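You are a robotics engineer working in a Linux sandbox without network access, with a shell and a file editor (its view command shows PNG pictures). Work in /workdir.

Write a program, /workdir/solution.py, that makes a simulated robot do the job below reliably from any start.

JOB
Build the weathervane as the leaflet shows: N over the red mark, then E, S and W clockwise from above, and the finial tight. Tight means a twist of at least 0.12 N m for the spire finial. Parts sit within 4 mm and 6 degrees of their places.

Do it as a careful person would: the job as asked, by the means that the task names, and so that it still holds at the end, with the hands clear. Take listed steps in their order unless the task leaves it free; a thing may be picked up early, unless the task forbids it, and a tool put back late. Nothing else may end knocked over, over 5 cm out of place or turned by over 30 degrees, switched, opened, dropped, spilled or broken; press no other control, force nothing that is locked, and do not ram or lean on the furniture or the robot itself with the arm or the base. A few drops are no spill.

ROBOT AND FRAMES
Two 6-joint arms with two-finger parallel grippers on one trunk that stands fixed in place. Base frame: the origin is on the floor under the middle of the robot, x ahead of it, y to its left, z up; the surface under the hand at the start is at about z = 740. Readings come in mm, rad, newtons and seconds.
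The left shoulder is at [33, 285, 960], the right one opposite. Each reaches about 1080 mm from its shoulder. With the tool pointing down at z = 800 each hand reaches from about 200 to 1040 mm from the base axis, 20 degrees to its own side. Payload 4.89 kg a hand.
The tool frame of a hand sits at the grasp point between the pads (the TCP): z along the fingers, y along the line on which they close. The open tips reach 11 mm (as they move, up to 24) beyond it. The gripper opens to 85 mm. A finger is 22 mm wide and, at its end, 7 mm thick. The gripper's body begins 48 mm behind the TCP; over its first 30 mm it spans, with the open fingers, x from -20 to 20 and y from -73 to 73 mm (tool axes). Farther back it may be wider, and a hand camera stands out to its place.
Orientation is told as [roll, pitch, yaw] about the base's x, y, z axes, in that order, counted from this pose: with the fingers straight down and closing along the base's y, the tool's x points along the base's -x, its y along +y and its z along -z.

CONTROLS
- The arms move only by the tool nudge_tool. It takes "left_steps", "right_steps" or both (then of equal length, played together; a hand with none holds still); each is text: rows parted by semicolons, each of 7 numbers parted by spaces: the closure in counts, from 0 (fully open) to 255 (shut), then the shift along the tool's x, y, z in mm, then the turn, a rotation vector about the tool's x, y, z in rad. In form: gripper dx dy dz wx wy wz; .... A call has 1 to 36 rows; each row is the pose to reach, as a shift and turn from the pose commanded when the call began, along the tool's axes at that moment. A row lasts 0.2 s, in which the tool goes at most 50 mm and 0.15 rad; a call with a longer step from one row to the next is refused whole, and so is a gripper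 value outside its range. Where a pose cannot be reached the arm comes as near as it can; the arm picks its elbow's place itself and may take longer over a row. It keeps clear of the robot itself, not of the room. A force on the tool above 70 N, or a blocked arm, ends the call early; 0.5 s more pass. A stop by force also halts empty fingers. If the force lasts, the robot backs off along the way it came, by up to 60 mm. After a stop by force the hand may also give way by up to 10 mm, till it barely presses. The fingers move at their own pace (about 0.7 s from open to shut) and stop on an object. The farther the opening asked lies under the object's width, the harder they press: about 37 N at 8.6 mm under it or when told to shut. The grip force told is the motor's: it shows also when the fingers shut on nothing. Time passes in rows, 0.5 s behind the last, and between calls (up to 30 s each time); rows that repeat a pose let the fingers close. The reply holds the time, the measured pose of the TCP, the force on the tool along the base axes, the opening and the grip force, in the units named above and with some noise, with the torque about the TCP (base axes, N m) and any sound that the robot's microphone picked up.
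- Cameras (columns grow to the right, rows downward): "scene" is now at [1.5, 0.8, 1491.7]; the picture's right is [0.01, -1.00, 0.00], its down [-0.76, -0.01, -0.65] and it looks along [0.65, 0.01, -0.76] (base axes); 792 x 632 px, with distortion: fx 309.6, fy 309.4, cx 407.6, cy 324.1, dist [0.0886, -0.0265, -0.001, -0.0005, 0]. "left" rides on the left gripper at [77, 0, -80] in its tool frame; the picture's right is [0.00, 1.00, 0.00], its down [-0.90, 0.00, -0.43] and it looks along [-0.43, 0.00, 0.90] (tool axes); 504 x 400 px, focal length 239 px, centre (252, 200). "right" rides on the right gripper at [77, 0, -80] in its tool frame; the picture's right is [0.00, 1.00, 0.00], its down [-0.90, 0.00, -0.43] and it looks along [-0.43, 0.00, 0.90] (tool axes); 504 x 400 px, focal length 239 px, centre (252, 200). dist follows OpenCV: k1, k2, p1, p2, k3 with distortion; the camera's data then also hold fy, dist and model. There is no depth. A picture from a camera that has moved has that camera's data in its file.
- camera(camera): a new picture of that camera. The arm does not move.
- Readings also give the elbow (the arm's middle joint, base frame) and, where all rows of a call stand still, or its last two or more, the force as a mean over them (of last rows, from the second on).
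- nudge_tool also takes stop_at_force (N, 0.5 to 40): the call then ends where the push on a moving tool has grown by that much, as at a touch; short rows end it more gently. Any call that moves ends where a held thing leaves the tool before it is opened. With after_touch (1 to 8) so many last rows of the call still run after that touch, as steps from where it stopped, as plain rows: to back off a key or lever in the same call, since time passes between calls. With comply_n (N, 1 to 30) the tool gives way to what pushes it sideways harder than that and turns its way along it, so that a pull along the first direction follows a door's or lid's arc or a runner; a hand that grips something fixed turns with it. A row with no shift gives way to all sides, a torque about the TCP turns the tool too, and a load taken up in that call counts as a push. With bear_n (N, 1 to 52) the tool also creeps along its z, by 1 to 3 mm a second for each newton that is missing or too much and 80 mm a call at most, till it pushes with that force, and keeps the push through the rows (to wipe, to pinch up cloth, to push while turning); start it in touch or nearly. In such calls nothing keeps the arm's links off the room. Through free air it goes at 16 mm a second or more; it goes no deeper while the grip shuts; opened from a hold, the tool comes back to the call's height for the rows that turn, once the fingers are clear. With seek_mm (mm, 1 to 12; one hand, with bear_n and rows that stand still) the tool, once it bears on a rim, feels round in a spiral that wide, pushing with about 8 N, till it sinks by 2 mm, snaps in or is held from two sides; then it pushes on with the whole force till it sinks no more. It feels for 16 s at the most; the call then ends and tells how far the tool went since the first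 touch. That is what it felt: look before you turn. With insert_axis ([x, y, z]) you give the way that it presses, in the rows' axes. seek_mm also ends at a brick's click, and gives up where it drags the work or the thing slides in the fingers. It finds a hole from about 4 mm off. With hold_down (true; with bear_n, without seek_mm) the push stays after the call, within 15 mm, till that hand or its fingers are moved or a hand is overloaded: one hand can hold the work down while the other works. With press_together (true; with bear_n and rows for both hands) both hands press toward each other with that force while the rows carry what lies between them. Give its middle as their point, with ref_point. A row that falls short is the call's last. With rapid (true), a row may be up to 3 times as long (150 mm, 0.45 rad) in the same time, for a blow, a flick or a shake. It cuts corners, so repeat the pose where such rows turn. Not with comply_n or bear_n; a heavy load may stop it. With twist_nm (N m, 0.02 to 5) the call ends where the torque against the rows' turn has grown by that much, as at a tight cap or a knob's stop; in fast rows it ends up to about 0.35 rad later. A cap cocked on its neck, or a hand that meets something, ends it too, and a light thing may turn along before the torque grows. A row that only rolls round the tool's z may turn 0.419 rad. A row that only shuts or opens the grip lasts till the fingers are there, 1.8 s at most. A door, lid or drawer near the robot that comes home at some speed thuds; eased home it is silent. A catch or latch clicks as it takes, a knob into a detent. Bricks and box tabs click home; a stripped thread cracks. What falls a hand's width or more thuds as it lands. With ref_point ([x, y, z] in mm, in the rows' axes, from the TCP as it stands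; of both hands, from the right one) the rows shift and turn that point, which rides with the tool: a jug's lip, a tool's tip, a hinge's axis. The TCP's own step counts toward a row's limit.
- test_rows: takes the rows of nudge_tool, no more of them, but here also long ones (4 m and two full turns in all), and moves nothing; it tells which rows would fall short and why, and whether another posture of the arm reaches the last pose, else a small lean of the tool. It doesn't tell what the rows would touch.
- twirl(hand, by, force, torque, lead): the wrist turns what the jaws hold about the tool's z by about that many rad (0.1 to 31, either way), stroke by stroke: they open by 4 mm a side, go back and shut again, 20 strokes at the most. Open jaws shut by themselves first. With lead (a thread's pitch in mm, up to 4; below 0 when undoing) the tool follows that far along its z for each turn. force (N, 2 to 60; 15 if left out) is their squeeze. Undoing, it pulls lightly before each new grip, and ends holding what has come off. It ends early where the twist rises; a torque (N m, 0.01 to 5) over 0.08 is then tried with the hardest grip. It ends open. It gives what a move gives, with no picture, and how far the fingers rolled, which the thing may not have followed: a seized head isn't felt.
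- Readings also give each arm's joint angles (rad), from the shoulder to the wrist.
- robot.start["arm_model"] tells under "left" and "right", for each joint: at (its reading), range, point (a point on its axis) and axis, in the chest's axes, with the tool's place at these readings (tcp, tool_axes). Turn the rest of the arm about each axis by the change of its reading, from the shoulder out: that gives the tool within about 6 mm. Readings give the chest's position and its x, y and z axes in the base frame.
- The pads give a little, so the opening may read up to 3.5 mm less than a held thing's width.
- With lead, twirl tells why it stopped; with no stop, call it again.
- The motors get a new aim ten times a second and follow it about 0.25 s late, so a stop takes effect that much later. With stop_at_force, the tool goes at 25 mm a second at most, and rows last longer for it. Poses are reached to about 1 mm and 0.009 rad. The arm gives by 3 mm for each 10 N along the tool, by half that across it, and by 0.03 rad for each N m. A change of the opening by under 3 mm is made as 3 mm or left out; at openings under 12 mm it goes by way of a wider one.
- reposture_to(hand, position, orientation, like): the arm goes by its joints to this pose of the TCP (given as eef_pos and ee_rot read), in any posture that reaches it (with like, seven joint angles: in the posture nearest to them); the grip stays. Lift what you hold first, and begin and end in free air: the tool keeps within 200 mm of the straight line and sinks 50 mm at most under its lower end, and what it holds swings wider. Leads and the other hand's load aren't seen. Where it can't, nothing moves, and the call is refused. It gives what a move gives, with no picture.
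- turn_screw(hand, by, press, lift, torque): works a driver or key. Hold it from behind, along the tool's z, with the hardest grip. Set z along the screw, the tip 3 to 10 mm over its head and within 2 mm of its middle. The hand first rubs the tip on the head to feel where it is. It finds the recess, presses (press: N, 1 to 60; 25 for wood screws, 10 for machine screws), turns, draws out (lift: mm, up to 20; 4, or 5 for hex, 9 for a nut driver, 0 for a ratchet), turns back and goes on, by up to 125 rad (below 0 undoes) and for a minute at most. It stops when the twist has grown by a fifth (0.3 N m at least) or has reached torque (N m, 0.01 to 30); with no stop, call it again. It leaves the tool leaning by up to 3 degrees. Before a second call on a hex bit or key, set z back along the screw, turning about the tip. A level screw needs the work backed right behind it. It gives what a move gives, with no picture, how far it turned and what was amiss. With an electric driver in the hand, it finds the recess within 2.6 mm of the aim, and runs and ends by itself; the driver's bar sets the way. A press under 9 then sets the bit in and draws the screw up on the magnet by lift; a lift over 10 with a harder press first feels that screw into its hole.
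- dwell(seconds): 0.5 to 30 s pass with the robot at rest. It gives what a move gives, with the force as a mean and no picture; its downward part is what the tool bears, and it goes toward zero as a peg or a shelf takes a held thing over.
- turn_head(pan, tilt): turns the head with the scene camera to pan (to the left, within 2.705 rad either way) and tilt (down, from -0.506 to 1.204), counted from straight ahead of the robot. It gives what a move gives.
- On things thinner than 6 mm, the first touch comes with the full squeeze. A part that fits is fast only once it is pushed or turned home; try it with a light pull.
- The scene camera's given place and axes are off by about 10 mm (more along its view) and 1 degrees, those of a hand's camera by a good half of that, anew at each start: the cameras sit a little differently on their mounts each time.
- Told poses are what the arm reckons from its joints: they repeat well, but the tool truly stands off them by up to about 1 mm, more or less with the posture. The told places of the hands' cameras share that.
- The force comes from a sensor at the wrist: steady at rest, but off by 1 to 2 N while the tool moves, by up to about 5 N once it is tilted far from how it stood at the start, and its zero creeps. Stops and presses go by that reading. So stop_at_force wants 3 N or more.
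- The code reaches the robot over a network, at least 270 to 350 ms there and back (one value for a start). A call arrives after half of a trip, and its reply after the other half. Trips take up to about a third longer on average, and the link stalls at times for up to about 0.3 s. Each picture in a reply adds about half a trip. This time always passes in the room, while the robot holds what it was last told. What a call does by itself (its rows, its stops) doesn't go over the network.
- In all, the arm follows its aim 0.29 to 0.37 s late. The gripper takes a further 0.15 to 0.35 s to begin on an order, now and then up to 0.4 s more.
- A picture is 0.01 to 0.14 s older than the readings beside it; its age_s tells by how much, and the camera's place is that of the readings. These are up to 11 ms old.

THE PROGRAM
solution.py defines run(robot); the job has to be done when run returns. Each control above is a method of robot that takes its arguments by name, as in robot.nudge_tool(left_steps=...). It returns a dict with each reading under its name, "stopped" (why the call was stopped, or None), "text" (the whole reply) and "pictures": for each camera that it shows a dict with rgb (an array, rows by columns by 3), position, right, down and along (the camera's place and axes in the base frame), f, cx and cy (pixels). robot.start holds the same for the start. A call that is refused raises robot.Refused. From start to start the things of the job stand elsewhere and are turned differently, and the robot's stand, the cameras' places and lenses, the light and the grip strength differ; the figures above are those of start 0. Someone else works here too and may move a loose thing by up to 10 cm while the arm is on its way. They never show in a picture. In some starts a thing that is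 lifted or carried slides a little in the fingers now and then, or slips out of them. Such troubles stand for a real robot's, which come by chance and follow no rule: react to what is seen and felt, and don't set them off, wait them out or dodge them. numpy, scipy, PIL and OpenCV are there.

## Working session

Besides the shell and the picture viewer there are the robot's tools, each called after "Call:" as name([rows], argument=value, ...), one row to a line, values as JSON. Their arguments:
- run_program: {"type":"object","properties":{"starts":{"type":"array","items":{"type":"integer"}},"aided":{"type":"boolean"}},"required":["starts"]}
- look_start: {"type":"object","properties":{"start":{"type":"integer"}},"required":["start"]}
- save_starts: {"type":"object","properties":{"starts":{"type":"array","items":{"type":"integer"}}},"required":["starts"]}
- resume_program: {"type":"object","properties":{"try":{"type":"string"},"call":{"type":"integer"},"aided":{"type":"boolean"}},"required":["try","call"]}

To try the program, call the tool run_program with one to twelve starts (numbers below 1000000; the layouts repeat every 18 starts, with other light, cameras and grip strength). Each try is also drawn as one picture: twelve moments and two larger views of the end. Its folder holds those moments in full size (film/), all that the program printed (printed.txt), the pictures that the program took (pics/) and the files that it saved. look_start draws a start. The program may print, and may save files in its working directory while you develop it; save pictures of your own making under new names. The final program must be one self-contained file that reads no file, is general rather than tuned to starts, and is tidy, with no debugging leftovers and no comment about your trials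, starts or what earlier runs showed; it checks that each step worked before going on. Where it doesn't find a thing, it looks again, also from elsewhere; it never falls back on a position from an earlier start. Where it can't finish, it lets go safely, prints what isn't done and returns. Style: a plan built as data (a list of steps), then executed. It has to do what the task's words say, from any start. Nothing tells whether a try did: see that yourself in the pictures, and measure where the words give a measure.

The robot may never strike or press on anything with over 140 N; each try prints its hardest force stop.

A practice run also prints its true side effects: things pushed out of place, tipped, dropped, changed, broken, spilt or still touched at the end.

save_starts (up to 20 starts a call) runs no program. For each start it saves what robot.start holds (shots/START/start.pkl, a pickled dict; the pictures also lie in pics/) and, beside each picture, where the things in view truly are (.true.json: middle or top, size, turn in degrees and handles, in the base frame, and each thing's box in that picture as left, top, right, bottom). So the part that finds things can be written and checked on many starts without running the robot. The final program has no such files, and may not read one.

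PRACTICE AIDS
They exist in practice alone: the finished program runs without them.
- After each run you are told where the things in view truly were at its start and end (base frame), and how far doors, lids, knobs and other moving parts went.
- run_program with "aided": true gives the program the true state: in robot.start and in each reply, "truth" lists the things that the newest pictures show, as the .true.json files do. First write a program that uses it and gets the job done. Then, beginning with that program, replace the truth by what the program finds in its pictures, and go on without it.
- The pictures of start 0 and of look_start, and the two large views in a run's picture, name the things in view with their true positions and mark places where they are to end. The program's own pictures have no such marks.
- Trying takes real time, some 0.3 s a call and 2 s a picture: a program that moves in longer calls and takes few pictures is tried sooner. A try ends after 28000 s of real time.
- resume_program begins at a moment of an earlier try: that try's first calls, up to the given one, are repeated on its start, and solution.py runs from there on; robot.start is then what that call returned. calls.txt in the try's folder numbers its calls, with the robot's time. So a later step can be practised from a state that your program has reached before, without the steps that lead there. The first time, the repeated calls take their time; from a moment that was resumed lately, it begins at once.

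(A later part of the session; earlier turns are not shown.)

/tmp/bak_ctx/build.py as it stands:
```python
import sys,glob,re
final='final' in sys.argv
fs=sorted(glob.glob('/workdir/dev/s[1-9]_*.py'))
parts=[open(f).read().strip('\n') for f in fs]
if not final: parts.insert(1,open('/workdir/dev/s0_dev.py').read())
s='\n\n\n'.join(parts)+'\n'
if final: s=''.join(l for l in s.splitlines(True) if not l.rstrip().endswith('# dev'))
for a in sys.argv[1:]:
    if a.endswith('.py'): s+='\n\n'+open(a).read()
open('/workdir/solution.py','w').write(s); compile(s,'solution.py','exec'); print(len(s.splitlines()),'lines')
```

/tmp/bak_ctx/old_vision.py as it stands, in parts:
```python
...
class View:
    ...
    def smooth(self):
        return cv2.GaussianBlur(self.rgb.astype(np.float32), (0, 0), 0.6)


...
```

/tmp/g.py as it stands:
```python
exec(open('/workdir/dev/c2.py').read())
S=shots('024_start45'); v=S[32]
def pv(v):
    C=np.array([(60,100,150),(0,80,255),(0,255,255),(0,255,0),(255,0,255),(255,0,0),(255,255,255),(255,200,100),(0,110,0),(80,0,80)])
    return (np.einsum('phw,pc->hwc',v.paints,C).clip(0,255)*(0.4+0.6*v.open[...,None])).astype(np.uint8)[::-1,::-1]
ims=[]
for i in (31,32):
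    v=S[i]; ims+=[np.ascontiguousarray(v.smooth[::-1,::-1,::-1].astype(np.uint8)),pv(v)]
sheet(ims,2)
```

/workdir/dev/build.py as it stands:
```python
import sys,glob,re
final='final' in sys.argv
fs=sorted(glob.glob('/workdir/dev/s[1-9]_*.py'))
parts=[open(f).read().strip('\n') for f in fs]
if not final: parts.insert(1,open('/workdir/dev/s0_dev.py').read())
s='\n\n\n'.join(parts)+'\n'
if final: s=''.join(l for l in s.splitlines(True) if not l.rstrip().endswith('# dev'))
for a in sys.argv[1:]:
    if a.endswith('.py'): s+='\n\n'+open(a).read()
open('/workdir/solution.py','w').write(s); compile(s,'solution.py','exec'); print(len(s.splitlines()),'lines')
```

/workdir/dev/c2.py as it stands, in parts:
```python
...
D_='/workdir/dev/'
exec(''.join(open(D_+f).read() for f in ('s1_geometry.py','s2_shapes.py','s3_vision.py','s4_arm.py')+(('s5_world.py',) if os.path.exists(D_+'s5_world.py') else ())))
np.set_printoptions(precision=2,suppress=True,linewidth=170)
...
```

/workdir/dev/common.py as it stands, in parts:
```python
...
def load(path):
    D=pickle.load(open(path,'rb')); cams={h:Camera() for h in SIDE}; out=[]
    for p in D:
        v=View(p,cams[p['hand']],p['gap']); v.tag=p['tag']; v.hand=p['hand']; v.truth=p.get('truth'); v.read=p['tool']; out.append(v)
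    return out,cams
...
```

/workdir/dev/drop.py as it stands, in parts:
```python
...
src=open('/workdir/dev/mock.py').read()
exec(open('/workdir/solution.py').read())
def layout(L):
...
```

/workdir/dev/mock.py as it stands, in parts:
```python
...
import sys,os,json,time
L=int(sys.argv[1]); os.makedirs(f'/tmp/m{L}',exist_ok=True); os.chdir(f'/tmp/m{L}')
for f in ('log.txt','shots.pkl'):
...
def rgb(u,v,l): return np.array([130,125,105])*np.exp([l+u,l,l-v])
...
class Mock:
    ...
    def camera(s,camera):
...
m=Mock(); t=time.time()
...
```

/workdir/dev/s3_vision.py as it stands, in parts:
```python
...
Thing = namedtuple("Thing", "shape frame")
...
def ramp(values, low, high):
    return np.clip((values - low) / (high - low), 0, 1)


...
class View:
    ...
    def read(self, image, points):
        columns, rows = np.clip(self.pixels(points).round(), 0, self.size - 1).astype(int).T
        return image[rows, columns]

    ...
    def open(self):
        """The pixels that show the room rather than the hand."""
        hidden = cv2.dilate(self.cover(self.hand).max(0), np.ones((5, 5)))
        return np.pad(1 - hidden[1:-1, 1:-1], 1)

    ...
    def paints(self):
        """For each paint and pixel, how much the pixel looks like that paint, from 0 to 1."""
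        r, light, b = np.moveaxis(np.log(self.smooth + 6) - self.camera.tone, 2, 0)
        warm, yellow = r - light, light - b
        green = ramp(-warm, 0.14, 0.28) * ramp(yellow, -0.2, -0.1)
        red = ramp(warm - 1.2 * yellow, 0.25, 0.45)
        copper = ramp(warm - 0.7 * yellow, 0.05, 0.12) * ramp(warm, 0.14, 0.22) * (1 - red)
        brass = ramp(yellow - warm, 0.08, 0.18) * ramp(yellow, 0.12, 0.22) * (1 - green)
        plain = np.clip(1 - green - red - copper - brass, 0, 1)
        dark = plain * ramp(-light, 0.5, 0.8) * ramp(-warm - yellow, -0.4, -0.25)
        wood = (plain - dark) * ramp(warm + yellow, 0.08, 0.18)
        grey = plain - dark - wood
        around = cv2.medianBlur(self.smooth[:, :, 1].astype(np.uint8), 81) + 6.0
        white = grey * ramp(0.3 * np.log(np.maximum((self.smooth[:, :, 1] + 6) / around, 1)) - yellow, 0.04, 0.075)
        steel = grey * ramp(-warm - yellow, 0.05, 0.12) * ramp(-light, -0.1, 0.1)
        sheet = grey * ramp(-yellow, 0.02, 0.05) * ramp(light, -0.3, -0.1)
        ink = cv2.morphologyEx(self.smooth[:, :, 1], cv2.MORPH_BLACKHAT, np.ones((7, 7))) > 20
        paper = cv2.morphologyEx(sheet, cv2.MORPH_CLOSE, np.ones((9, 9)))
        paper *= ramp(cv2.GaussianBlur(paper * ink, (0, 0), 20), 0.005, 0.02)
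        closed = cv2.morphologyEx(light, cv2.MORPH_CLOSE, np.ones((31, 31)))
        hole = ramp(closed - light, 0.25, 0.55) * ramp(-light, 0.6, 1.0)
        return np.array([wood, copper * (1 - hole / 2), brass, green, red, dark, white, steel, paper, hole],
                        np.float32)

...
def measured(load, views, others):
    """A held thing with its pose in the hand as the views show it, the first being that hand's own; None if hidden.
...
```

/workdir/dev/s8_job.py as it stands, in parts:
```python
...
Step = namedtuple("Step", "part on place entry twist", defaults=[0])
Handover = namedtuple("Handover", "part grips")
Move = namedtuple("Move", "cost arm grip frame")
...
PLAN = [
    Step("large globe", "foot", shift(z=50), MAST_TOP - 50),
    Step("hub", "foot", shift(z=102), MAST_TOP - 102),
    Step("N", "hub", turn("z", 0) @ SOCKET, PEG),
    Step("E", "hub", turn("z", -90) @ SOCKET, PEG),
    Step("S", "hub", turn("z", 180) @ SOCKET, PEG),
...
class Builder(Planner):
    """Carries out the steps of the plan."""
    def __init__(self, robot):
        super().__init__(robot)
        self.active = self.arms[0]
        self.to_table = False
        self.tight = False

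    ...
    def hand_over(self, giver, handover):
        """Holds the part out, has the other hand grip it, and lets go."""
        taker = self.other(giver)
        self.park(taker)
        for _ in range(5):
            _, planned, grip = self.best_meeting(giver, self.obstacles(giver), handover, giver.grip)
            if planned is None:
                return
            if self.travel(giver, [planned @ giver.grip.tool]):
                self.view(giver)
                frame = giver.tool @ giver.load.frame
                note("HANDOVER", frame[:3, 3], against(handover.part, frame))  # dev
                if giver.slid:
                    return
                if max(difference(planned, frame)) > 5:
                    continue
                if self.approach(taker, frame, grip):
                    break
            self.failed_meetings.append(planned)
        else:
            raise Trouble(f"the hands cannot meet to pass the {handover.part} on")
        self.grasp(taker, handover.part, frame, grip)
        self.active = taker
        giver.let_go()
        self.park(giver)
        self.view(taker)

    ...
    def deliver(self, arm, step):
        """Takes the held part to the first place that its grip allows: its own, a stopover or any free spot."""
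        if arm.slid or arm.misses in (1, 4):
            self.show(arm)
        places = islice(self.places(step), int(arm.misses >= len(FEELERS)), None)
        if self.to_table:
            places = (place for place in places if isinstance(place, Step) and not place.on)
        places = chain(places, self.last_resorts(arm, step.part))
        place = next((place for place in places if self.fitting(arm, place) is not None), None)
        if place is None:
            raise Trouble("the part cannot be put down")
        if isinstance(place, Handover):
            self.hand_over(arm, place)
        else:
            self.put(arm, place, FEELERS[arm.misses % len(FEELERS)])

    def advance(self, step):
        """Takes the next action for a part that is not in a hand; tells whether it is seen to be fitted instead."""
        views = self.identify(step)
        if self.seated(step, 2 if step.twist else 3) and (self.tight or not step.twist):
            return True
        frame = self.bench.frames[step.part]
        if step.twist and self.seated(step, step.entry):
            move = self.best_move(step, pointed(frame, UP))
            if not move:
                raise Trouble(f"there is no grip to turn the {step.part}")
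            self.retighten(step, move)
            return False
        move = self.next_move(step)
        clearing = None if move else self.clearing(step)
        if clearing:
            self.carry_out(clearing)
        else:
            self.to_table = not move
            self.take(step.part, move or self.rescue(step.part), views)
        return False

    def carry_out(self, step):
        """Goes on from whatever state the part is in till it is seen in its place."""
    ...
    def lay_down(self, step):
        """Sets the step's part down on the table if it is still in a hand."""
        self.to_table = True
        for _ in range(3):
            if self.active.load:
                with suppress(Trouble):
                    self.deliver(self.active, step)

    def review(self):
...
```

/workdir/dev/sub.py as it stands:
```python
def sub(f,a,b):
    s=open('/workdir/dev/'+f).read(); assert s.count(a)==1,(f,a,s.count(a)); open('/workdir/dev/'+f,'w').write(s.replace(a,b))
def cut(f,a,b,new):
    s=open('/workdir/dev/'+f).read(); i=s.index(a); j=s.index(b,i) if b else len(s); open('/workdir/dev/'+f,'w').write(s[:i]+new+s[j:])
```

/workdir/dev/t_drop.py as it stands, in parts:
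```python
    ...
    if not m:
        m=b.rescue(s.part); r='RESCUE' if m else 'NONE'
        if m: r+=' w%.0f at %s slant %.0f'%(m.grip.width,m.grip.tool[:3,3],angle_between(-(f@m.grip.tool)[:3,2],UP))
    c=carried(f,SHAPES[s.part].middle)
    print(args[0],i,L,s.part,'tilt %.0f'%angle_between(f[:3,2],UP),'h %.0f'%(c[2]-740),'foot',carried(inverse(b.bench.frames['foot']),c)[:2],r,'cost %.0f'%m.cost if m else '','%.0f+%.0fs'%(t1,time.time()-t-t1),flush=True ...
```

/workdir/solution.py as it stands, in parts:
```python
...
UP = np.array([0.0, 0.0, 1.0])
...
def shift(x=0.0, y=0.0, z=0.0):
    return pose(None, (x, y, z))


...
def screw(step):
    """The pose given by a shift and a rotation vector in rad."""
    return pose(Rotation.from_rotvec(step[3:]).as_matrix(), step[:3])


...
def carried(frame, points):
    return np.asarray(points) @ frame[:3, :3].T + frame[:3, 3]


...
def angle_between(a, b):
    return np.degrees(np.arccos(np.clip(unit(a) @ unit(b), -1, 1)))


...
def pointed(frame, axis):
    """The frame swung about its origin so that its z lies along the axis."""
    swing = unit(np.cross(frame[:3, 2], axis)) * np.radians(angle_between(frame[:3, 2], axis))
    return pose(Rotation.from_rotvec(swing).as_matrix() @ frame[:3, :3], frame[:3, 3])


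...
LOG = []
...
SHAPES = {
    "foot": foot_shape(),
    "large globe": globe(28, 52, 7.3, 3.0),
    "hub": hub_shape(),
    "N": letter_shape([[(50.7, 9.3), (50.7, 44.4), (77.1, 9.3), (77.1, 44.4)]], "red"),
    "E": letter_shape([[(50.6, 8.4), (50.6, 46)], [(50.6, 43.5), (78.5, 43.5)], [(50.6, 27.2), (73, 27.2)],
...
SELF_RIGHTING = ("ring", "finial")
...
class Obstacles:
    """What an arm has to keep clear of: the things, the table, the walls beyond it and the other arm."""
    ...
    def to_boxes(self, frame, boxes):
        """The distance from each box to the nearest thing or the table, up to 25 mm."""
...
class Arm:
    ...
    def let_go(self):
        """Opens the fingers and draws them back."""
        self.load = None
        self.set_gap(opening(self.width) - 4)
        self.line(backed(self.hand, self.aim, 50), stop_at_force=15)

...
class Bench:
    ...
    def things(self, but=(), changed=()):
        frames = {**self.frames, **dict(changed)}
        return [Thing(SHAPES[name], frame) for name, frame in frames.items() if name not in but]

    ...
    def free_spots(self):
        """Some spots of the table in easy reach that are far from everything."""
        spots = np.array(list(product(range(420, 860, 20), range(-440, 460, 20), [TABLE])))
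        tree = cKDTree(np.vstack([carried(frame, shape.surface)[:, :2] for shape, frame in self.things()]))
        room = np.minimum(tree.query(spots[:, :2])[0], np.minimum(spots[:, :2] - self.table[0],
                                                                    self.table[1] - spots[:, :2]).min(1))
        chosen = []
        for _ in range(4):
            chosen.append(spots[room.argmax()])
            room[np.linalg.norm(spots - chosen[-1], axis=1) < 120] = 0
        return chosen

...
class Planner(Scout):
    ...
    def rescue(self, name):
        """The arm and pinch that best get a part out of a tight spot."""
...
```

View /tmp/a.png

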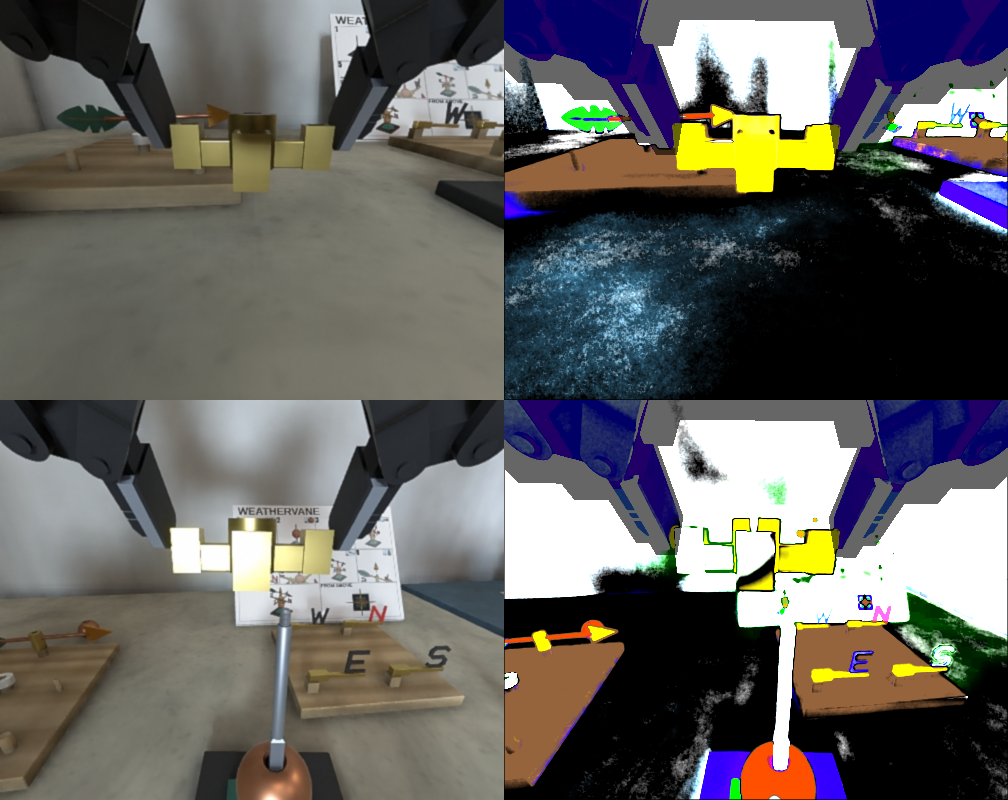

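```bash
cd /workdir/dev; python - <<'E'
exec(open('sub.py').read())
sub('s3_vision.py','''        return np.array([wood, copper * (1 - hole / 2), brass, green, red, dark, white, steel, paper, hole],
                        np.float32)''','''        glare = ramp(self.smooth[:, :, :2].min(2), 225, 245) * cv2.dilate(cv2.blur(brass, (3, 3)), np.ones((31, 31)))
        return np.array([wood, copper * (1 - hole / 2), np.maximum(brass, 0.7 * glare), green, red, dark, white, steel,
                         paper, hole], np.float32)''')
E
python build.py; sed -i 's/for i in (31,32)/for i in (32,)/' /tmp/g.py; cat >> /tmp/g.py <<'E'
note=print
v=S[32]; fr=dict(v.frames)
l=measured(Thing(SHAPES['hub'],v.p['load']),[v],[Thing(SHAPES[n],f) for n,f in fr.items()])
E
sed -i "s/^exec(open('\/workdir\/dev\/c2.py').read())/exec(open('\/workdir\/dev\/c2.py').read()); note=print/" /tmp/g.py; python /tmp/g.py
cat > /tmp/p.py <<'E'
import re
s=open('/workdir/dev/t_drop.py').read()
s=s.replace("        m=b.rescue(s.part); r='RESCUE' if m else 'NONE'","""        try: m=b.rescue(s.part)
        except Trouble: m=None
        r='RESCUE' if m else 'NONE'""")
s=s.replace("    c=carried(f,SHAPES[s.part].middle)","""    if m:
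        ob=Obstacles(b.bench.things([s.part])); r+=' lift %.1f'%min(ob.to_boxes(shift(z=z)@f,SHAPES[s.part].boxes).min() for z in (15,25,35,45))
    c=carried(f,SHAPES[s.part].middle)""")
open('/workdir/dev/t_drop.py','w').write(s)
E
python /tmp/p.py; ls /tmp/drops*; cp /workdir/solution.py /tmp/sol_drop.py; sed -i "s#exec(open('/workdir/solution.py').read())#exec(open(os.environ.get('SOL','/workdir/solution.py')).read())#" drop.py; export OMP_NUM_THREADS=1 OPENBLAS_NUM_THREADS=1 SOL=/tmp/sol_drop.py; (timeout 560 python t_drop.py 1 > /tmp/d1.txt 2>&1 &  timeout 560 python t_drop.py 2 > /tmp/d2.txt 2>&1; wait); wc -l /tmp/d1.txt /tmp/d2.txt; grep -h "RESC\|NONE\|lift [012]\.\|Error" /tmp/d1.txt /tmp/d2.txt
```

```text
2061 lines
load 1 0.4149978527211125 [-0.13 -0.05  1.76 -0.01  4.04  0.04]
/tmp/drops_1.pkl
/tmp/drops_2.pkl
  53 /tmp/d1.txt
  52 /tmp/d2.txt
 105 total
1 0 8 W tilt 91 h 21 foot [-35.9 -57.1] RESCUE w37 at [ 63.5 -16.4  54. ] slant 46 lift 8.3 cost 51 2+30s
1 1 0 small globe tilt 0 h 18 foot [-72.6 115.7] move lift 0.0 cost 17 18+0s
1 3 5 arrow tilt 90 h 26 foot [177.9 155. ] move lift 1.7 cost 48 10+0s
1 8 10 hub tilt 90 h 37 foot [71.1 29.7] RESCUE w26 at [-15.8  20.7  13. ] slant 3 lift 8.5 cost 11 2+2s
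1 11 10 S tilt 51 h 16 foot [-147.7  165.9] RESCUE w12 at [ 10.9 -24.6   5.9] slant 39 lift 8.1 cost 30 0+8s
1 14 3 large globe tilt 123 h 28 foot [-195.9   60.4] move lift 0.0 cost 17 3+0s
1 15 4 hub tilt 90 h 32 foot [52.  98.1] RESCUE w26 at [-14.9 -14.9  13. ] slant 0 lift 7.5 cost 6 2+0s
1 25 17 arrow tilt 90 h 19 foot [126.4   8. ] RESCUE w33 at [-3.1 19.7 16.6] slant 43 lift 10.5 cost 31 1+13s
1 30 5 E tilt 91 h 21 foot [ 36.6 -53.2] RESCUE w30 at [ 63.3 -17.   55.4] slant 16 lift 7.8 cost 35 1+29s
1 34 8 large globe tilt 22 h 28 foot [ 43.4 148.4] move lift 0.0 cost 19 5+0s
1 37 10 E tilt 90 h 7 foot [-52.4 261.3] RESCUE w30 at [ -7.4 -20.9  -3.1] slant 4 lift 11.8 cost 29 0+5s
1 41 15 E tilt 90 h 7 foot [-56.9 154.6] move lift 2.6 cost 79 7+0s
1 46 2 small globe tilt 81 h 20 foot [ -81.8 -151.8] RESCUE w39 at [ -1.9 -10.7  19.7] slant 4 lift 0.0 cost 44 3+1s
1 47 1 S tilt 89 h 22 foot [ 50.3 -49.1] RESCUE w6 at [ -0.  -20.6 -22.3] slant 18 lift 14.2 cost 30 1+9s
1 49 17 ring tilt 90 h 29 foot [275.3  25.3] RESCUE w12 at [-5.  23.9  6. ] slant 9 lift 7.1 cost 13 2+3s
1 51 17 E tilt 112 h 13 foot [-80.5 219.2] RESCUE w12 at [ 17.6 -24.4   5.9] slant 23 lift 10.7 cost 28 0+5s
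2 2 9 W tilt 89 h 25 foot [-281.8   55.5] RESCUE w6 at [  0.   21.5 -15.6] slant 7 lift 6.3 cost 24 0+3s
2 4 7 ring tilt 90 h 29 foot [  -8.  -202.7] RESCUE w12 at [ 20.7 -11.9   6. ] slant 5 lift 11.3 cost 12 2+2s
2 5 9 W tilt 147 h 12 foot [-143.9   -9.7] RESCUE w12 at [34.3  0.  -8.9] slant 18 lift 25.0 cost 21 1+6s
2 9 10 finial tilt 85 h 12 foot [54.3 99.3] RESCUE w23 at [  0.1 -22.1   1.6] slant 36 lift 7.0 cost 26 3+6s
2 12 13 hub tilt 90 h 32 foot [273.3  91.3] RESCUE w26 at [-14.9 -14.9  13. ] slant 0 lift 22.3 cost 7 1+2s
2 14 15 ring tilt 90 h 25 foot [ 38.7 -47.3] RESCUE w22 at [-14.5  14.6  -0.1] slant 31 lift 9.4 cost 28 9+16s
2 16 6 large globe tilt 57 h 28 foot [ 27.7 175.6] RESCUE w56 at [-3.7 -5.5 28.2] slant 16 lift 25.0 cost 45 11+1s
2 21 6 small globe tilt 114 h 20 foot [-21.1 -89.6] RESCUE w39 at [ 0.6  9.9 13.2] slant 49 lift 6.0 cost 60 6+10s
2 22 17 arrow tilt 56 h 18 foot [70.5  9.4] RESCUE w33 at [-15.3  24.8  16.6] slant 48 lift 5.2 cost 48 0+20s
2 23 3 small globe tilt 75 h 20 foot [ 36.7 -96.3] RESCUE w39 at [-0.6  9.9 22.8] slant 34 lift 7.4 cost 55 4+8s
2 26 14 E tilt 82 h 29 foot [ 165.4 -161. ] move lift 0.0 cost 51 17+0s
2 29 9 ring tilt 90 h 29 foot [-208. -409.] RESCUE w12 at [-9.8 23.9  6. ] slant 9 lift 7.1 cost 16 2+2s
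2 32 6 E tilt 119 h 11 foot [122.3 -80.5] RESCUE w6 at [ -0.  -17.5 -23.8] slant 14 lift 12.3 cost 22 0+3s
2 33 11 S tilt 90 h 7 foot [-91.4  56.1] RESCUE w30 at [-13.5 -19.3  -3.1] slant 11 lift 4.0 cost 41 0+15s
2 34 0 W tilt 90 h 7 foot [  20.9 -120.5] move lift 2.3 cost 65 4+0s
2 35 13 N tilt 90 h 25 foot [ 229.5 -286.1] RESCUE w6 at [ -0.  -21.5 -15.8] slant 4 lift 0.0 cost 25 0+6s
2 36 1 finial tilt 108 h 12 foot [-94.2 -63.9] RESCUE w23 at [-19.6  -0.   -2.7] slant 17 lift 9.2 cost 24 4+5s
2 37 16 E tilt 91 h 7 foot [227.6  56.6] RESCUE w28 at [ 8.5 24.8 -7.6] slant 15 lift 5.3 cost 31 0+6s
2 43 0 finial tilt 108 h 12 foot [88.1 46.6] RESCUE w23 at [16.1 16.1 -4.6] slant 29 lift 5.2 cost 37 3+16s
2 45 10 N tilt 80 h 8 foot [ 20.3 -97.1] RESCUE w12 at [ 19.8 -25.7   5.9] slant 15 lift 12.1 cost 25 0+4s
2 46 8 W tilt 90 h 25 foot [-195.2    8.8] RESCUE w12 at [15.9 26.8  5.9] slant 19 lift 5.2 cost 24 0+4s
2 47 0 large globe tilt 57 h 28 foot [-180.2   -0. ] move lift 2.2 cost 26 8+0s
2 49 6 small globe tilt 88 h 20 foot [-108.7   17.1] RESCUE w39 at [ 5.5 -7.5 12.1] slant 39 lift 15.6 cost 57 5+7s
```

```bash
cd /workdir/dev; python - <<'E'
exec(open('sub.py').read())
sub('s8_job.py','''        if self.to_table:
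            places = (place for place in places if isinstance(place, Step) and not place.on)
''','''        if self.makeshift:
            places = (place for place in places if not place.on)
''')
sub('s8_job.py','Handover = namedtuple("Handover", "part grips")','Handover = namedtuple("Handover", "part grips on", defaults=[None])')
sub('s8_job.py','self.to_table = False','self.makeshift = False')
sub('s8_job.py','self.to_table = not move','self.makeshift = not move')
sub('s8_job.py','''        self.to_table = True
        for _ in range(3):
            if self.active.load:
                with suppress(Trouble):
                    self.deliver(self.active, step)
''','''        self.makeshift = True
        for _ in range(4):
            if self.active.load:
                with suppress(Trouble):
                    self.deliver(self.active, step)
''')
sub('s8_job.py','''        self.active = taker
        giver.let_go()''','''        self.active, self.makeshift = taker, False
        giver.let_go()''')
sub('s8_job.py','''        self.makeshift = True
        for _ in range(4):
            if self.active.load:
''','''        for _ in range(4):
            self.makeshift = True
            if self.active.load:
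''')
E
python build.py
cat > h_drop.py <<'E'
# DROP="seed idx": the part lies where it fell; only its step is run
seed,idx=os.environ['DROP'].split(); L_,k_,f_=pickle.load(open(f'/tmp/drops_{seed}.pkl','rb'))[int(idx)]
for s_ in PLAN[:k_]: m.P[s_.part]=m.P[s_.on]@s_.place
m.P[PLAN[k_].part]=f_
def settle_(s,h):
    for n in SELF_RIGHTING:
        f=s.P[n]
        if all(v[0]!=n for v in s.held.values()) and f[2,3]<752 and 2<min(angle_between(f[:3,2],UP),180-angle_between(f[:3,2],UP))<35:
            f=pointed(f,UP*np.sign(f[2,2])); f[2,3]+=740-carried(f,SHAPES[n].points)[:,2].min(); s.P[n]=f
m.hook=settle_
def run(robot):
    b=Builder(robot); b.bench.frames={n:f.copy() for n,f in m.P.items()}; b.bench.mounted=[s.part for s in PLAN[:k_]]
    b.bench.table=np.array([[m.back-850,m.left-1300],[m.back,m.left]]); b.bench.last_seen={n:carried(f,SHAPES[n].middle) for n,f in m.P.items()}
    del b.bench.frames[PLAN[k_].part]; b.bench.last_seen[PLAN[k_].part]=m.P['foot'][:3,3]
    for a in b.arms: a.camera.correction=screw(np.array([2,-3,5,.005,-.004,.003])); a.camera.tone=np.log(rgb(0,0,0)+6).astype(np.float32)
    b.in_doubt=True
    try: b.carry_out(PLAN[k_]); print('DONE',seed,idx,PLAN[k_].part)
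    except Trouble as t: print('FAILED',seed,idx,PLAN[k_].part,t)
    print(' | '.join(re.sub(r'\s+',' ',l)[:46] for l in LOG if re.match('move|put|HANDOVER|TROUBLE|MOCK|MISS',l))[:900])
E
sed -i "s#L=int(sys.argv\[1\]); os.makedirs(f'/tmp/m{L}',exist_ok=True); os.chdir(f'/tmp/m{L}')#L=int(sys.argv[1]); D='/tmp/m'+os.environ.get('DROP',str(L)).replace(' ','_'); os.makedirs(D,exist_ok=True); os.chdir(D)#" mock.py
cat > md.sh <<'E'
#!/bin/bash
# md.sh seed_idx ...: mock runs of dropped parts
cd /workdir/dev; cp /workdir/solution.py /tmp/sol_md.py; export SOL=/tmp/sol_md.py OMP_NUM_THREADS=1 OPENBLAS_NUM_THREADS=1
printf '%s\n' "$@" | xargs -P2 -I{} sh -c 'D=$(echo {} | tr _ " "); L=$(python -c "import pickle;s,i=\"$D\".split();print(pickle.load(open(f\"/tmp/drops_{s}.pkl\",\"rb\"))[int(i)][0])"); DROP="$D" timeout 900 python mock.py $L /workdir/dev/h_drop.py > /tmp/od{}.txt 2>&1'
for l in "$@"; do grep -v "^Fitting" /tmp/od$l.txt | tail -n 3 | sed 's/ off .*//'; done
E
chmod +x md.sh; ./md.sh 1_0 1_8 1_11 1_25 1_46 1_49
```

```text
2061 lines
DONE 1 0 W
move W right 53.30 [ 63.5 -16.4 54. ] 36.88 sl | put STOPOVER [420. -40. 746.] 0 90 [0. 0.] | TROUBLE there is no way to the place of the W | put STOPOVER [420. -40. 746.] 0 90 [0. 0.] | move W right 52.70 [ 46. -24.3 6. ] 6 slant 90 | HANDOVER [462.6 -1. 842.8] W d[ 0.1 0. -0.1] t | put direct [0. 0.]
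8 calls 57 rows 374 pics 23 75s
DONE 1 8 hub
move hub left 10.58 [-15.8 20.7 13. ] 26.00 sl | HANDOVER [590.6 0.8 841.1] hub d[-0. 0.2 0. ]  | put direct [0. 0.]
10 calls 38 rows 280 pics 15 39s
DONE 1 11 S
move S right 30.29 [ 10.9 -24.6 5.9] 11.80 sla | put STOPOVER [420. 80. 746.] 0 90 [0. 0.] | move S right 56.46 [ 46. -24.3 6. ] 6 slant 90 | HANDOVER [462.6 -1.1 842.8] S d[ 0.1 0.1 -0.2] | put direct [0. 0.]
10 calls 51 rows 327 pics 20 56s
DONE 1 25 arrow
move arrow left 31.40 [-3.1 19.7 16.6] 33.30 s | put STOPOVER [520. 180. 748.5] 0 90 [0. 0.] | move arrow left 56.74 [45. 20. 22.3] 6 slant 9 | HANDOVER [592.7 11. 839.8] arrow d[-0. -0.2 -0 | put direct [0. 0.]
17 calls 51 rows 313 pics 20 70s
DONE 1 46 small globe
move small globe left 44.28 [-3.7 10.2 19.7] 3 | put STOPOVER [420. 20. 757.1] 117 81 [0. 0.] | move small globe left 47.79 [-8.7 0. 24.8] 39  | put direct [0. 0.]
2 calls 46 rows 307 pics 20 45s
DONE 1 49 ring
move ring left 13.32 [ 11. -21.7 6. ] 12.00 sl | put STOPOVER [520. 180. 751.] 0 90 [0. 0.] | move ring left 68.96 [-15.2 0. 24. ] 22 slant  | put direct [0. 0.]
17 calls 42 rows 247 pics 18 85s
```

```bash
cd /workdir/dev; grep -n camera ../runs/024_start45/calls.txt | sed -n '44,48p'; head -3 ../runs/024_start45/calls.txt
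```

```text
134:134 321.5 s camera
136:136 324.6 s camera
140:140 345.2 s camera
142:142 350.8 s camera
144:144 383.9 s camera
1 2.3 s nudge_tool
2 3.9 s nudge_tool
3 4.2 s camera
```

```bash
cd /workdir/dev; python res.py 024_start45 142
```

```text
2081 lines
/workdir/runs/024_start45 shot 46 ['large globe', 'hub']
```

Call:
resume_program(try="024_start45", call=142, aided=true)

```text
start 45: the program ran to its end; ended at 1331 s after 311 calls; force stops 0; side effects: none; picture: runs/025_start45/film.png
truly, at the start (base frame, mm): weathervane foot middle [536.0, -70.0, 850.0], turned 172.0 degrees; large globe middle [619.0, 354.0, 784.0], turned 142.0 degrees; compass hub middle [553.0, 164.0, 753.0], turned -97.0 degrees; small globe middle [917.0, 248.0, 758.0], turned 100.0 degrees; nylon bearing ring middle [740.0, 275.0, 774.0], turned -90.0 degrees; wind arrow middle [825.0, 286.0, 793.0], turned -90.0 degrees; north arm middle [832.0, -327.0, 789.0], turned -91.0 degrees; east arm middle [685.0, -197.0, 789.0], turned -91.0 degrees; south arm middle [682.0, -323.0, 789.0], turned -91.0 degrees; west arm middle [835.0, -203.0, 789.0], turned -91.0 degrees; spire finial middle [612.0, -444.0, 762.0], turned 87.0 degrees; globe board middle [730.0, 268.0, 766.0], turned -90.0 degrees; letter board middle [759.0, -258.0, 758.0], turned -91.0 degrees
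truly, at the end (base frame, mm): weathervane foot middle [536.0, -70.0, 850.0], turned 172.0 degrees; large globe middle [536.0, -70.0, 816.0], turned 106.0 degrees; compass hub middle [536.0, -70.0, 855.0], turned -99.0 degrees; small globe middle [536.0, -70.0, 886.0], turned 49.0 degrees; nylon bearing ring middle [535.0, -70.0, 910.0], turned -110.0 degrees; wind arrow middle [541.0, -71.0, 937.0], turned 172.0 degrees; north arm middle [467.0, -59.0, 876.0], turned 171.0 degrees; east arm middle [547.0, -2.0, 876.0], turned 81.0 degrees; south arm middle [604.0, -81.0, 876.0], turned -9.0 degrees; west arm middle [525.0, -139.0, 876.0], turned -99.0 degrees; spire finial middle [536.0, -70.0, 972.0], turned 141.0 degrees
Fitting the N: the part left the fingers
The weathervane is built and its finial is tight.
```

```bash
cd /workdir/dev; python build.py; cut -c1-150 ../runs/025_start45/log.txt | grep -v "check\|update" | head -70
```

```text
2061 lines
[1] letter [50 25 21 41]
[1] move N right 32.85 [  7.1 -21.4   5.9] 11.80 slant 90
[2] before 0.86 [1.1 1.3]
[2] final [0.3 0.3] N d[-0.1 -0.3  1.1] tilt 90/90 yaw 0.6
[2] gap 12.20 [ 0.  -0.3 -0.2  0.1 -0.1 -0. ] [-0.4  0.5  0.5]
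[3] load 1 0.87 [ 0.  -0.1  0.3  0.  -0.2 -0.1]
[3]   held N d[ 0.4 -0.4  0.2] tilt 90/90 yaw 0.8
[3] put STOPOVER [ 480. -320.  746.] 120 90 [0. 0.]
[4] load 1 0.87 [ 0.2 -0.3 -1.1  0.  -0.8 -0.1]
[4]   held N d[0.3 0.1 1.7] tilt 90/90 yaw 0.1
[4] right stop row 10: the force  [ 3.2  0.4 -3.1] [0.  1.  1.1]
[4] lower True [0.7 0.1 1.7] [0.4 0.2 2. ]
[6] letter [54 22 19 44]
[6] move N right 57.48 [ 46.  -24.3   6. ] 6 slant 90
[7] before 0.90 [0.8 1.3]
[7] final [0.1 0.4] N d[ 0.6 -0.1  0.3] tilt 91/90 yaw 0.3
[7] gap 6.10 [-0.2  0.3  0.1  0.  -0.1  0.2] [-0.5 -1.2 -0.1]
[8] load 1 0.91 [-0.4  0.3  1.  -0.  -0.3  0. ]
[8]   held N d[ 0.4  0.1 -0.3] tilt 91/90 yaw 0.4
[8] right LOST 0.00 [ 552.2 -195.5  836.5] stopped in row 7 (right hand): the held thing left the tool; the commanded pose is now the measured one
[8] TROUBLE the part left the fingers
[14] find ['N'] [0.8] ['N d[-0.3 -0.2  1.2] tilt 92/90 yaw 0.4']
[16] letter [48 23 20 43]
[16] move N right 67.83 [ 17.  -20.1   6. ] 12 slant 90
[17] before 0.81 [1.7 0.9]
[17] final [0.2 0.2] N d[-0.1 -0.2  0.9] tilt 90/90 yaw -0.2
[17] gap 12.20 [-0.4 -0.1  0.2 -0.1  0.   0.2] [-0.2  0.1  0.3]
[18] load 1 0.66 [-0.  -0.1 -0.  -0.  -0.1  0.1]
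[18]   held N d[ 0.4 -0.2  1.2] tilt 90/90 yaw -0.3
[18] put STOPOVER [ 480. -320.  746.] 0 90 [0. 0.]
[19] load 1 0.82 [-0.1 -0.1  0.  -0.  -0.1  0.2]
[19]   held N d[-0.5  0.4  0.7] tilt 90/90 yaw 0.0
[19] lower False [-2.3  0.   9. ] [0.2 0.3 0.6]
[21] letter [57 16 17 39]
[21] move N right 56.96 [ 46.  -24.3   6. ] 6 slant 90
[22] before 0.88 [1.1 1.4]
[22] final [0.4 0.2] N d[-0.2 -0.   0.6] tilt 90/90 yaw 0.4
[22] gap 6.10 [ 0.  -0.   0.5  0.1 -0.   0.1] [-0.1  0.8  1. ]
[23] load 1 0.91 [-0.6 -0.3  1.4  0.  -1.6  0.2]
[23]   held N d[ 0.4 -0.2 -0.7] tilt 90/90 yaw 0.3
[24] load 1 0.81 [-1.  -0.3 -0.8 -0.   0.8  0.1]
[24]   held N d[ 0.1 -0.3  1.4] tilt 45/44 yaw 1.1
[24] HANDOVER [720.6  -2.4 844.9] N d[ 0.1 -0.2  1.4] tilt 45/44 yaw 1.1
[24] gap 12.20 [-0.1  0.3 -0.3 -0.1  0.  -0.1] [ 0.6 -1.4  1.6]
[25] load 1 0.51 [ 0.   0.2  1.1  0.1 -0.5 -0.1]
[25]   held N d[-0.1  0.8  0.4] tilt 45/45 yaw 0.5
[25] put direct [0. 0.]
[26] load 1 0.60 [ 0.   0.2  1.3  0.1 -0.3 -0.1]
[26]   held N d[-0.6  0.5  0.1] tilt 0/1 yaw 0.3
[26] hub hub d[-0.7  0.2  0. ] tilt 0/0 yaw 0.2
[26] lower False [-4.3  1.1  7.2] [-0.2  0.3  0.4]
[28] letter [92 28 24 40]
[30] letter [20 77 58 12]
[30] move E right 27.29 [11.6  0.  27.4] 12 slant 12
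[31] before 0.78 [0.4 1.1]
[31] final [0.1 0.2] E d[ 0.6 -0.6  1. ] tilt 2/2 yaw -0.8
[31] gap 12.20 [ 0.6 -0.  -0.1  0.1 -0.  -0.2] [ 0.1  0.9 -0.3]
[32] load 1 0.83 [-0.1  0.1 -1.  -0.  -1.5 -0. ]
[32]   held E d[0.4 0.5 3.1] tilt 0/2 yaw 0.3
[32] put direct [0. 0.]
[33] load 1 0.82 [-0.1  0.  -1.5  0.  -1.6 -0.1]
[33]   held E d[ 0.2 -1.   3.8] tilt 0/2 yaw 0.2
[33] hub hub d[ 0.1 -0.1  0.1] tilt 0/1 yaw 0.2
[33] right stop row 14: the force  [ 2.  -0.  -5.1] [ 0.  -0.6  1.9]
[33] lower True [ 0.1 -0.4  2.3] [-0.1 -0.7  2.9]
[35]   other 0.51 [0.  0.2] E d[0.6 0.1 0.3] tilt 2/3 yaw 0.4
[35]   other 0.18 [ 13.3 172.7] E d[  2.6   7.2 -16. ] tilt 172/3 yaw 1.7
[35]   other 0.17 [ 21.3 157.6] E d[ 14.4 -41.5 -33.4] tilt 73/3 yaw -118.4
[35] letter [18 76 56 11]
[37] letter [21 50 72 16]
```

View /workdir/runs/025_start45/film.png

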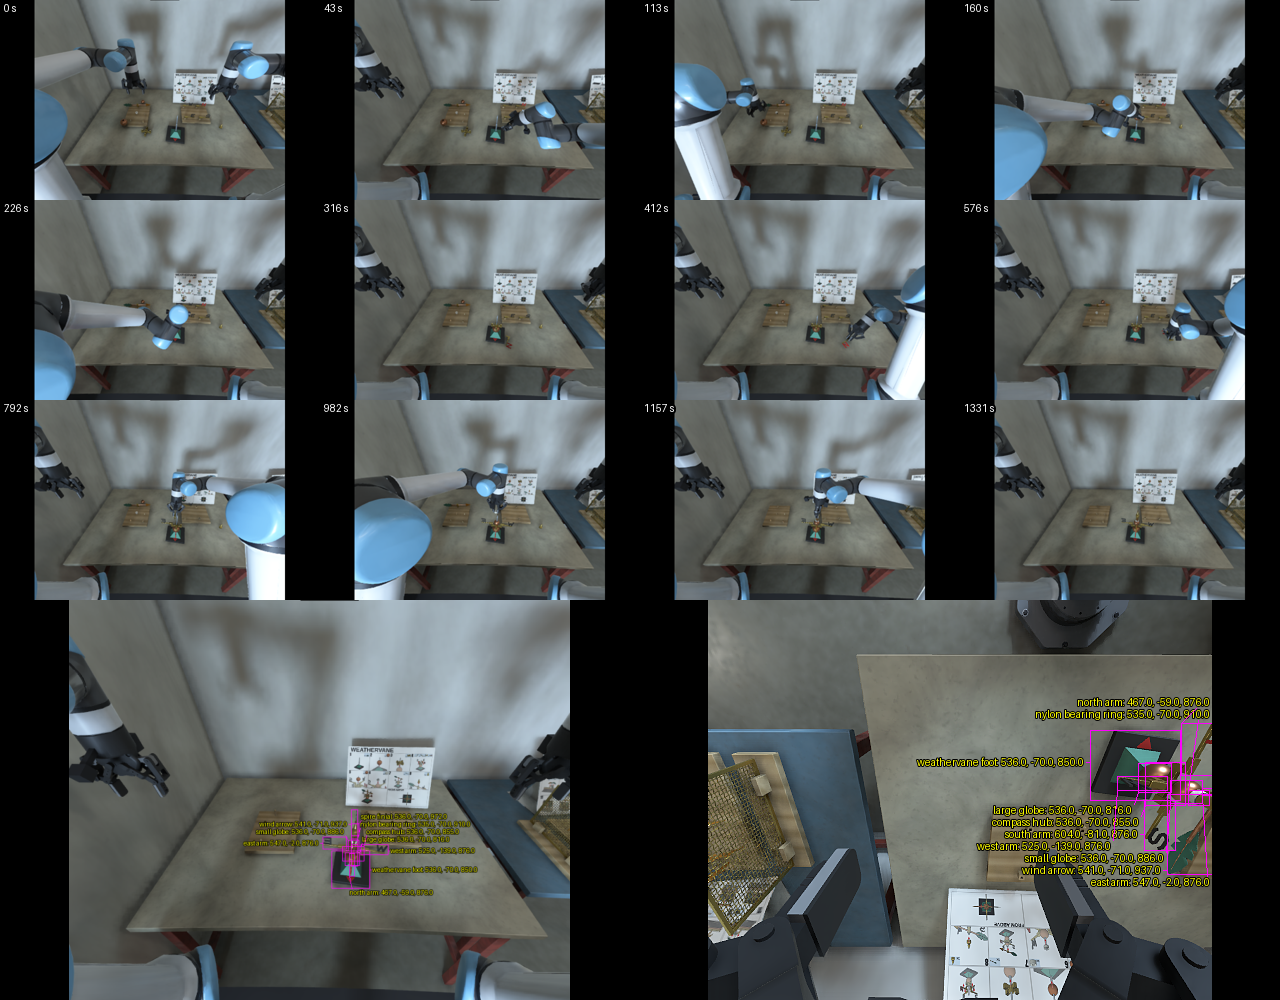

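```bash
cd /workdir/dev; python build.py; cp s*.py bak5/; (export OMP_NUM_THREADS=1; nohup nice -n 15 sh -c 'cp /workdir/solution.py /tmp/sol_md.py; sed "s/-P2/-P1/; s#cp /workdir/solution.py /tmp/sol_md.py;##" md.sh > md1.sh; chmod +x md1.sh; ./md1.sh 1_15 1_30 1_37 1_47 1_51 2_2 2_4 2_5 2_9 2_12 2_14 2_16 2_21 2_22 2_32 2_33 2_35 2_36 2_37 2_43 2_45 2_49 1_1 1_3 1_14 2_26' > /tmp/md_all.txt 2>&1 &)
```

```text
2061 lines
```

Call:
run_program(starts=[59,64,65,66], aided=true)

```text
start 59: the program ran to its end; ended at 976 s after 338 calls; force stops 0; side effects: none; picture: runs/026_start59/film.png
truly, at the start (base frame, mm): weathervane foot middle [469.0, 27.0, 850.0], turned 13.0 degrees; large globe middle [802.0, 355.0, 766.0], turned 96.0 degrees; compass hub middle [750.0, 62.0, 753.0], turned 136.0 degrees; small globe middle [640.0, 63.0, 758.0], turned -95.0 degrees; nylon bearing ring middle [605.0, 308.0, 774.0], turned -88.0 degrees; wind arrow middle [689.0, 322.0, 793.0], turned -88.0 degrees; north arm middle [636.0, -362.0, 789.0], turned -79.0 degrees; east arm middle [465.0, -267.0, 789.0], turned -79.0 degrees; south arm middle [489.0, -390.0, 789.0], turned -79.0 degrees; west arm middle [613.0, -240.0, 789.0], turned -79.0 degrees; spire finial middle [665.0, -14.0, 762.0], turned 160.0 degrees; letter board middle [550.0, -310.0, 758.0], turned -79.0 degrees; globe board middle [595.0, 300.0, 766.0], turned -88.0 degrees; weathervane leaflet middle [900.0, -260.0, 873.0], turned -102.0 degrees
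truly, at the end (base frame, mm): weathervane foot middle [469.0, 27.0, 850.0], turned 13.0 degrees; large globe middle [469.0, 28.0, 816.0], turned -21.0 degrees; compass hub middle [469.0, 27.0, 855.0], turned 102.0 degrees; small globe middle [469.0, 27.0, 886.0], turned -32.0 degrees; nylon bearing ring middle [470.0, 27.0, 910.0], turned -109.0 degrees; wind arrow middle [464.0, 26.0, 937.0], turned 13.0 degrees; north arm middle [537.0, 42.0, 876.0], turned 12.0 degrees; east arm middle [484.0, -40.0, 876.0], turned -78.0 degrees; south arm middle [402.0, 13.0, 876.0], turned -168.0 degrees; west arm middle [455.0, 96.0, 876.0], turned 102.0 degrees; spire finial middle [469.0, 27.0, 972.0], turned 164.0 degrees
The weathervane is built and its finial is tight.

start 64: the program ran to its end; ended at 1034 s after 370 calls; force stops 0; side effects: none; picture: runs/026_start64/film.png
truly, at the start (base frame, mm): weathervane foot middle [754.0, 2.0, 850.0], turned 97.0 degrees; large globe middle [582.0, 68.0, 766.0], turned 174.0 degrees; compass hub middle [818.0, 185.0, 753.0], turned -106.0 degrees; small globe middle [492.0, -38.0, 758.0], turned -48.0 degrees; nylon bearing ring middle [659.0, 240.0, 774.0], turned -93.0 degrees; wind arrow middle [745.0, 246.0, 793.0], turned -93.0 degrees; north arm middle [609.0, -288.0, 789.0], turned -66.0 degrees; east arm middle [420.0, -235.0, 789.0], turned -66.0 degrees; south arm middle [472.0, -349.0, 789.0], turned -66.0 degrees; west arm middle [558.0, -175.0, 789.0], turned -66.0 degrees; spire finial middle [621.0, -57.0, 762.0], turned -34.0 degrees; globe board middle [649.0, 233.0, 766.0], turned -93.0 degrees; weathervane leaflet middle [894.0, -313.0, 873.0], turned -94.0 degrees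; letter board middle [513.0, -257.0, 758.0], turned -66.0 degrees
truly, at the end (base frame, mm): weathervane foot middle [754.0, 2.0, 850.0], turned 97.0 degrees; large globe middle [754.0, 2.0, 816.0], turned 159.0 degrees; compass hub middle [754.0, 2.0, 855.0], turned -172.0 degrees; small globe middle [754.0, 2.0, 886.0], turned -21.0 degrees; nylon bearing ring middle [754.0, 2.0, 910.0], turned -107.0 degrees; wind arrow middle [754.0, -3.0, 937.0], turned 97.0 degrees; north arm middle [745.0, 71.0, 876.0], turned 98.0 degrees; east arm middle [822.0, 11.0, 876.0], turned 8.0 degrees; south arm middle [763.0, -67.0, 876.0], turned -82.0 degrees; west arm middle [684.0, -7.0, 876.0], turned -172.0 degrees; spire finial middle [754.0, 2.0, 972.0], turned -71.0 degrees
The weathervane is built and its finial is tight.

start 65: the program ran to its end; ended at 1194 s after 413 calls; force stops 0; side effects: none; picture: runs/026_start65/film.png
truly, at the start (base frame, mm): weathervane foot middle [685.0, -17.0, 850.0], turned -162.0 degrees; large globe middle [749.0, 178.0, 784.0], turned -126.0 degrees; compass hub middle [741.0, 414.0, 762.0], turned -47.0 degrees; small globe middle [840.0, 341.0, 776.0], turned 34.0 degrees; nylon bearing ring middle [829.0, 266.0, 774.0], turned -100.0 degrees; wind arrow middle [915.0, 262.0, 793.0], turned -100.0 degrees; north arm middle [785.0, -375.0, 789.0], turned -91.0 degrees; east arm middle [638.0, -246.0, 789.0], turned -91.0 degrees; south arm middle [636.0, -371.0, 789.0], turned -91.0 degrees; west arm middle [788.0, -251.0, 789.0], turned -91.0 degrees; spire finial middle [915.0, 27.0, 762.0], turned 176.0 degrees; letter board middle [712.0, -306.0, 758.0], turned -91.0 degrees; globe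 board middle [818.0, 261.0, 766.0], turned -100.0 degrees
truly, at the end (base frame, mm): weathervane foot middle [685.0, -17.0, 850.0], turned -162.0 degrees; large globe middle [686.0, -17.0, 816.0], turned -139.0 degrees; compass hub middle [685.0, -17.0, 855.0], turned -162.0 degrees; small globe middle [685.0, -17.0, 886.0], turned 24.0 degrees; nylon bearing ring middle [685.0, -17.0, 910.0], turned -141.0 degrees; wind arrow middle [690.0, -15.0, 937.0], turned -162.0 degrees; north arm middle [619.0, -38.0, 876.0], turned -162.0 degrees; east arm middle [664.0, 49.0, 876.0], turned 108.0 degrees; south arm middle [751.0, 4.0, 876.0], turned 18.0 degrees; west arm middle [707.0, -84.0, 876.0], turned -72.0 degrees; spire finial middle [685.0, -17.0, 972.0], turned -153.0 degrees
Fitting the W: the part left the fingers
The weathervane is built and its finial is tight.

start 66: the program ran to its end; ended at 942 s after 334 calls; force stops 0; side effects: none; picture: runs/026_start66/film.png
truly, at the start (base frame, mm): weathervane foot middle [689.0, 57.0, 850.0], turned 8.0 degrees; large globe middle [441.0, -24.0, 766.0], turned -150.0 degrees; compass hub middle [415.0, 266.0, 753.0], turned -139.0 degrees; small globe middle [497.0, 486.0, 776.0], turned 45.0 degrees; nylon bearing ring middle [592.0, 402.0, 774.0], turned -96.0 degrees; wind arrow middle [677.0, 404.0, 793.0], turned -96.0 degrees; north arm middle [728.0, -261.0, 789.0], turned -80.0 degrees; east arm middle [559.0, -163.0, 789.0], turned -80.0 degrees; south arm middle [581.0, -287.0, 789.0], turned -80.0 degrees; west arm middle [707.0, -139.0, 789.0], turned -80.0 degrees; spire finial middle [571.0, 236.0, 762.0], turned -119.0 degrees; globe board middle [581.0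, 396.0, 766.0], turned -96.0 degrees; letter board middle [643.0, -208.0, 758.0], turned -80.0 degrees
truly, at the end (base frame, mm): weathervane foot middle [689.0, 57.0, 850.0], turned 8.0 degrees; large globe middle [689.0, 57.0, 816.0], turned -115.0 degrees; compass hub middle [689.0, 57.0, 855.0], turned -173.0 degrees; small globe middle [689.0, 57.0, 886.0], turned 46.0 degrees; nylon bearing ring middle [689.0, 57.0, 910.0], turned -129.0 degrees; wind arrow middle [684.0, 56.0, 937.0], turned 8.0 degrees; north arm middle [757.0, 66.0, 876.0], turned 7.0 degrees; east arm middle [698.0, -11.0, 876.0], turned -83.0 degrees; south arm middle [620.0, 48.0, 876.0], turned -173.0 degrees; west arm middle [680.0, 127.0, 876.0], turned 97.0 degrees; spire finial middle [689.0, 57.0, 972.0], turned -135.0 degrees
The weathervane is built and its finial is tight.
```

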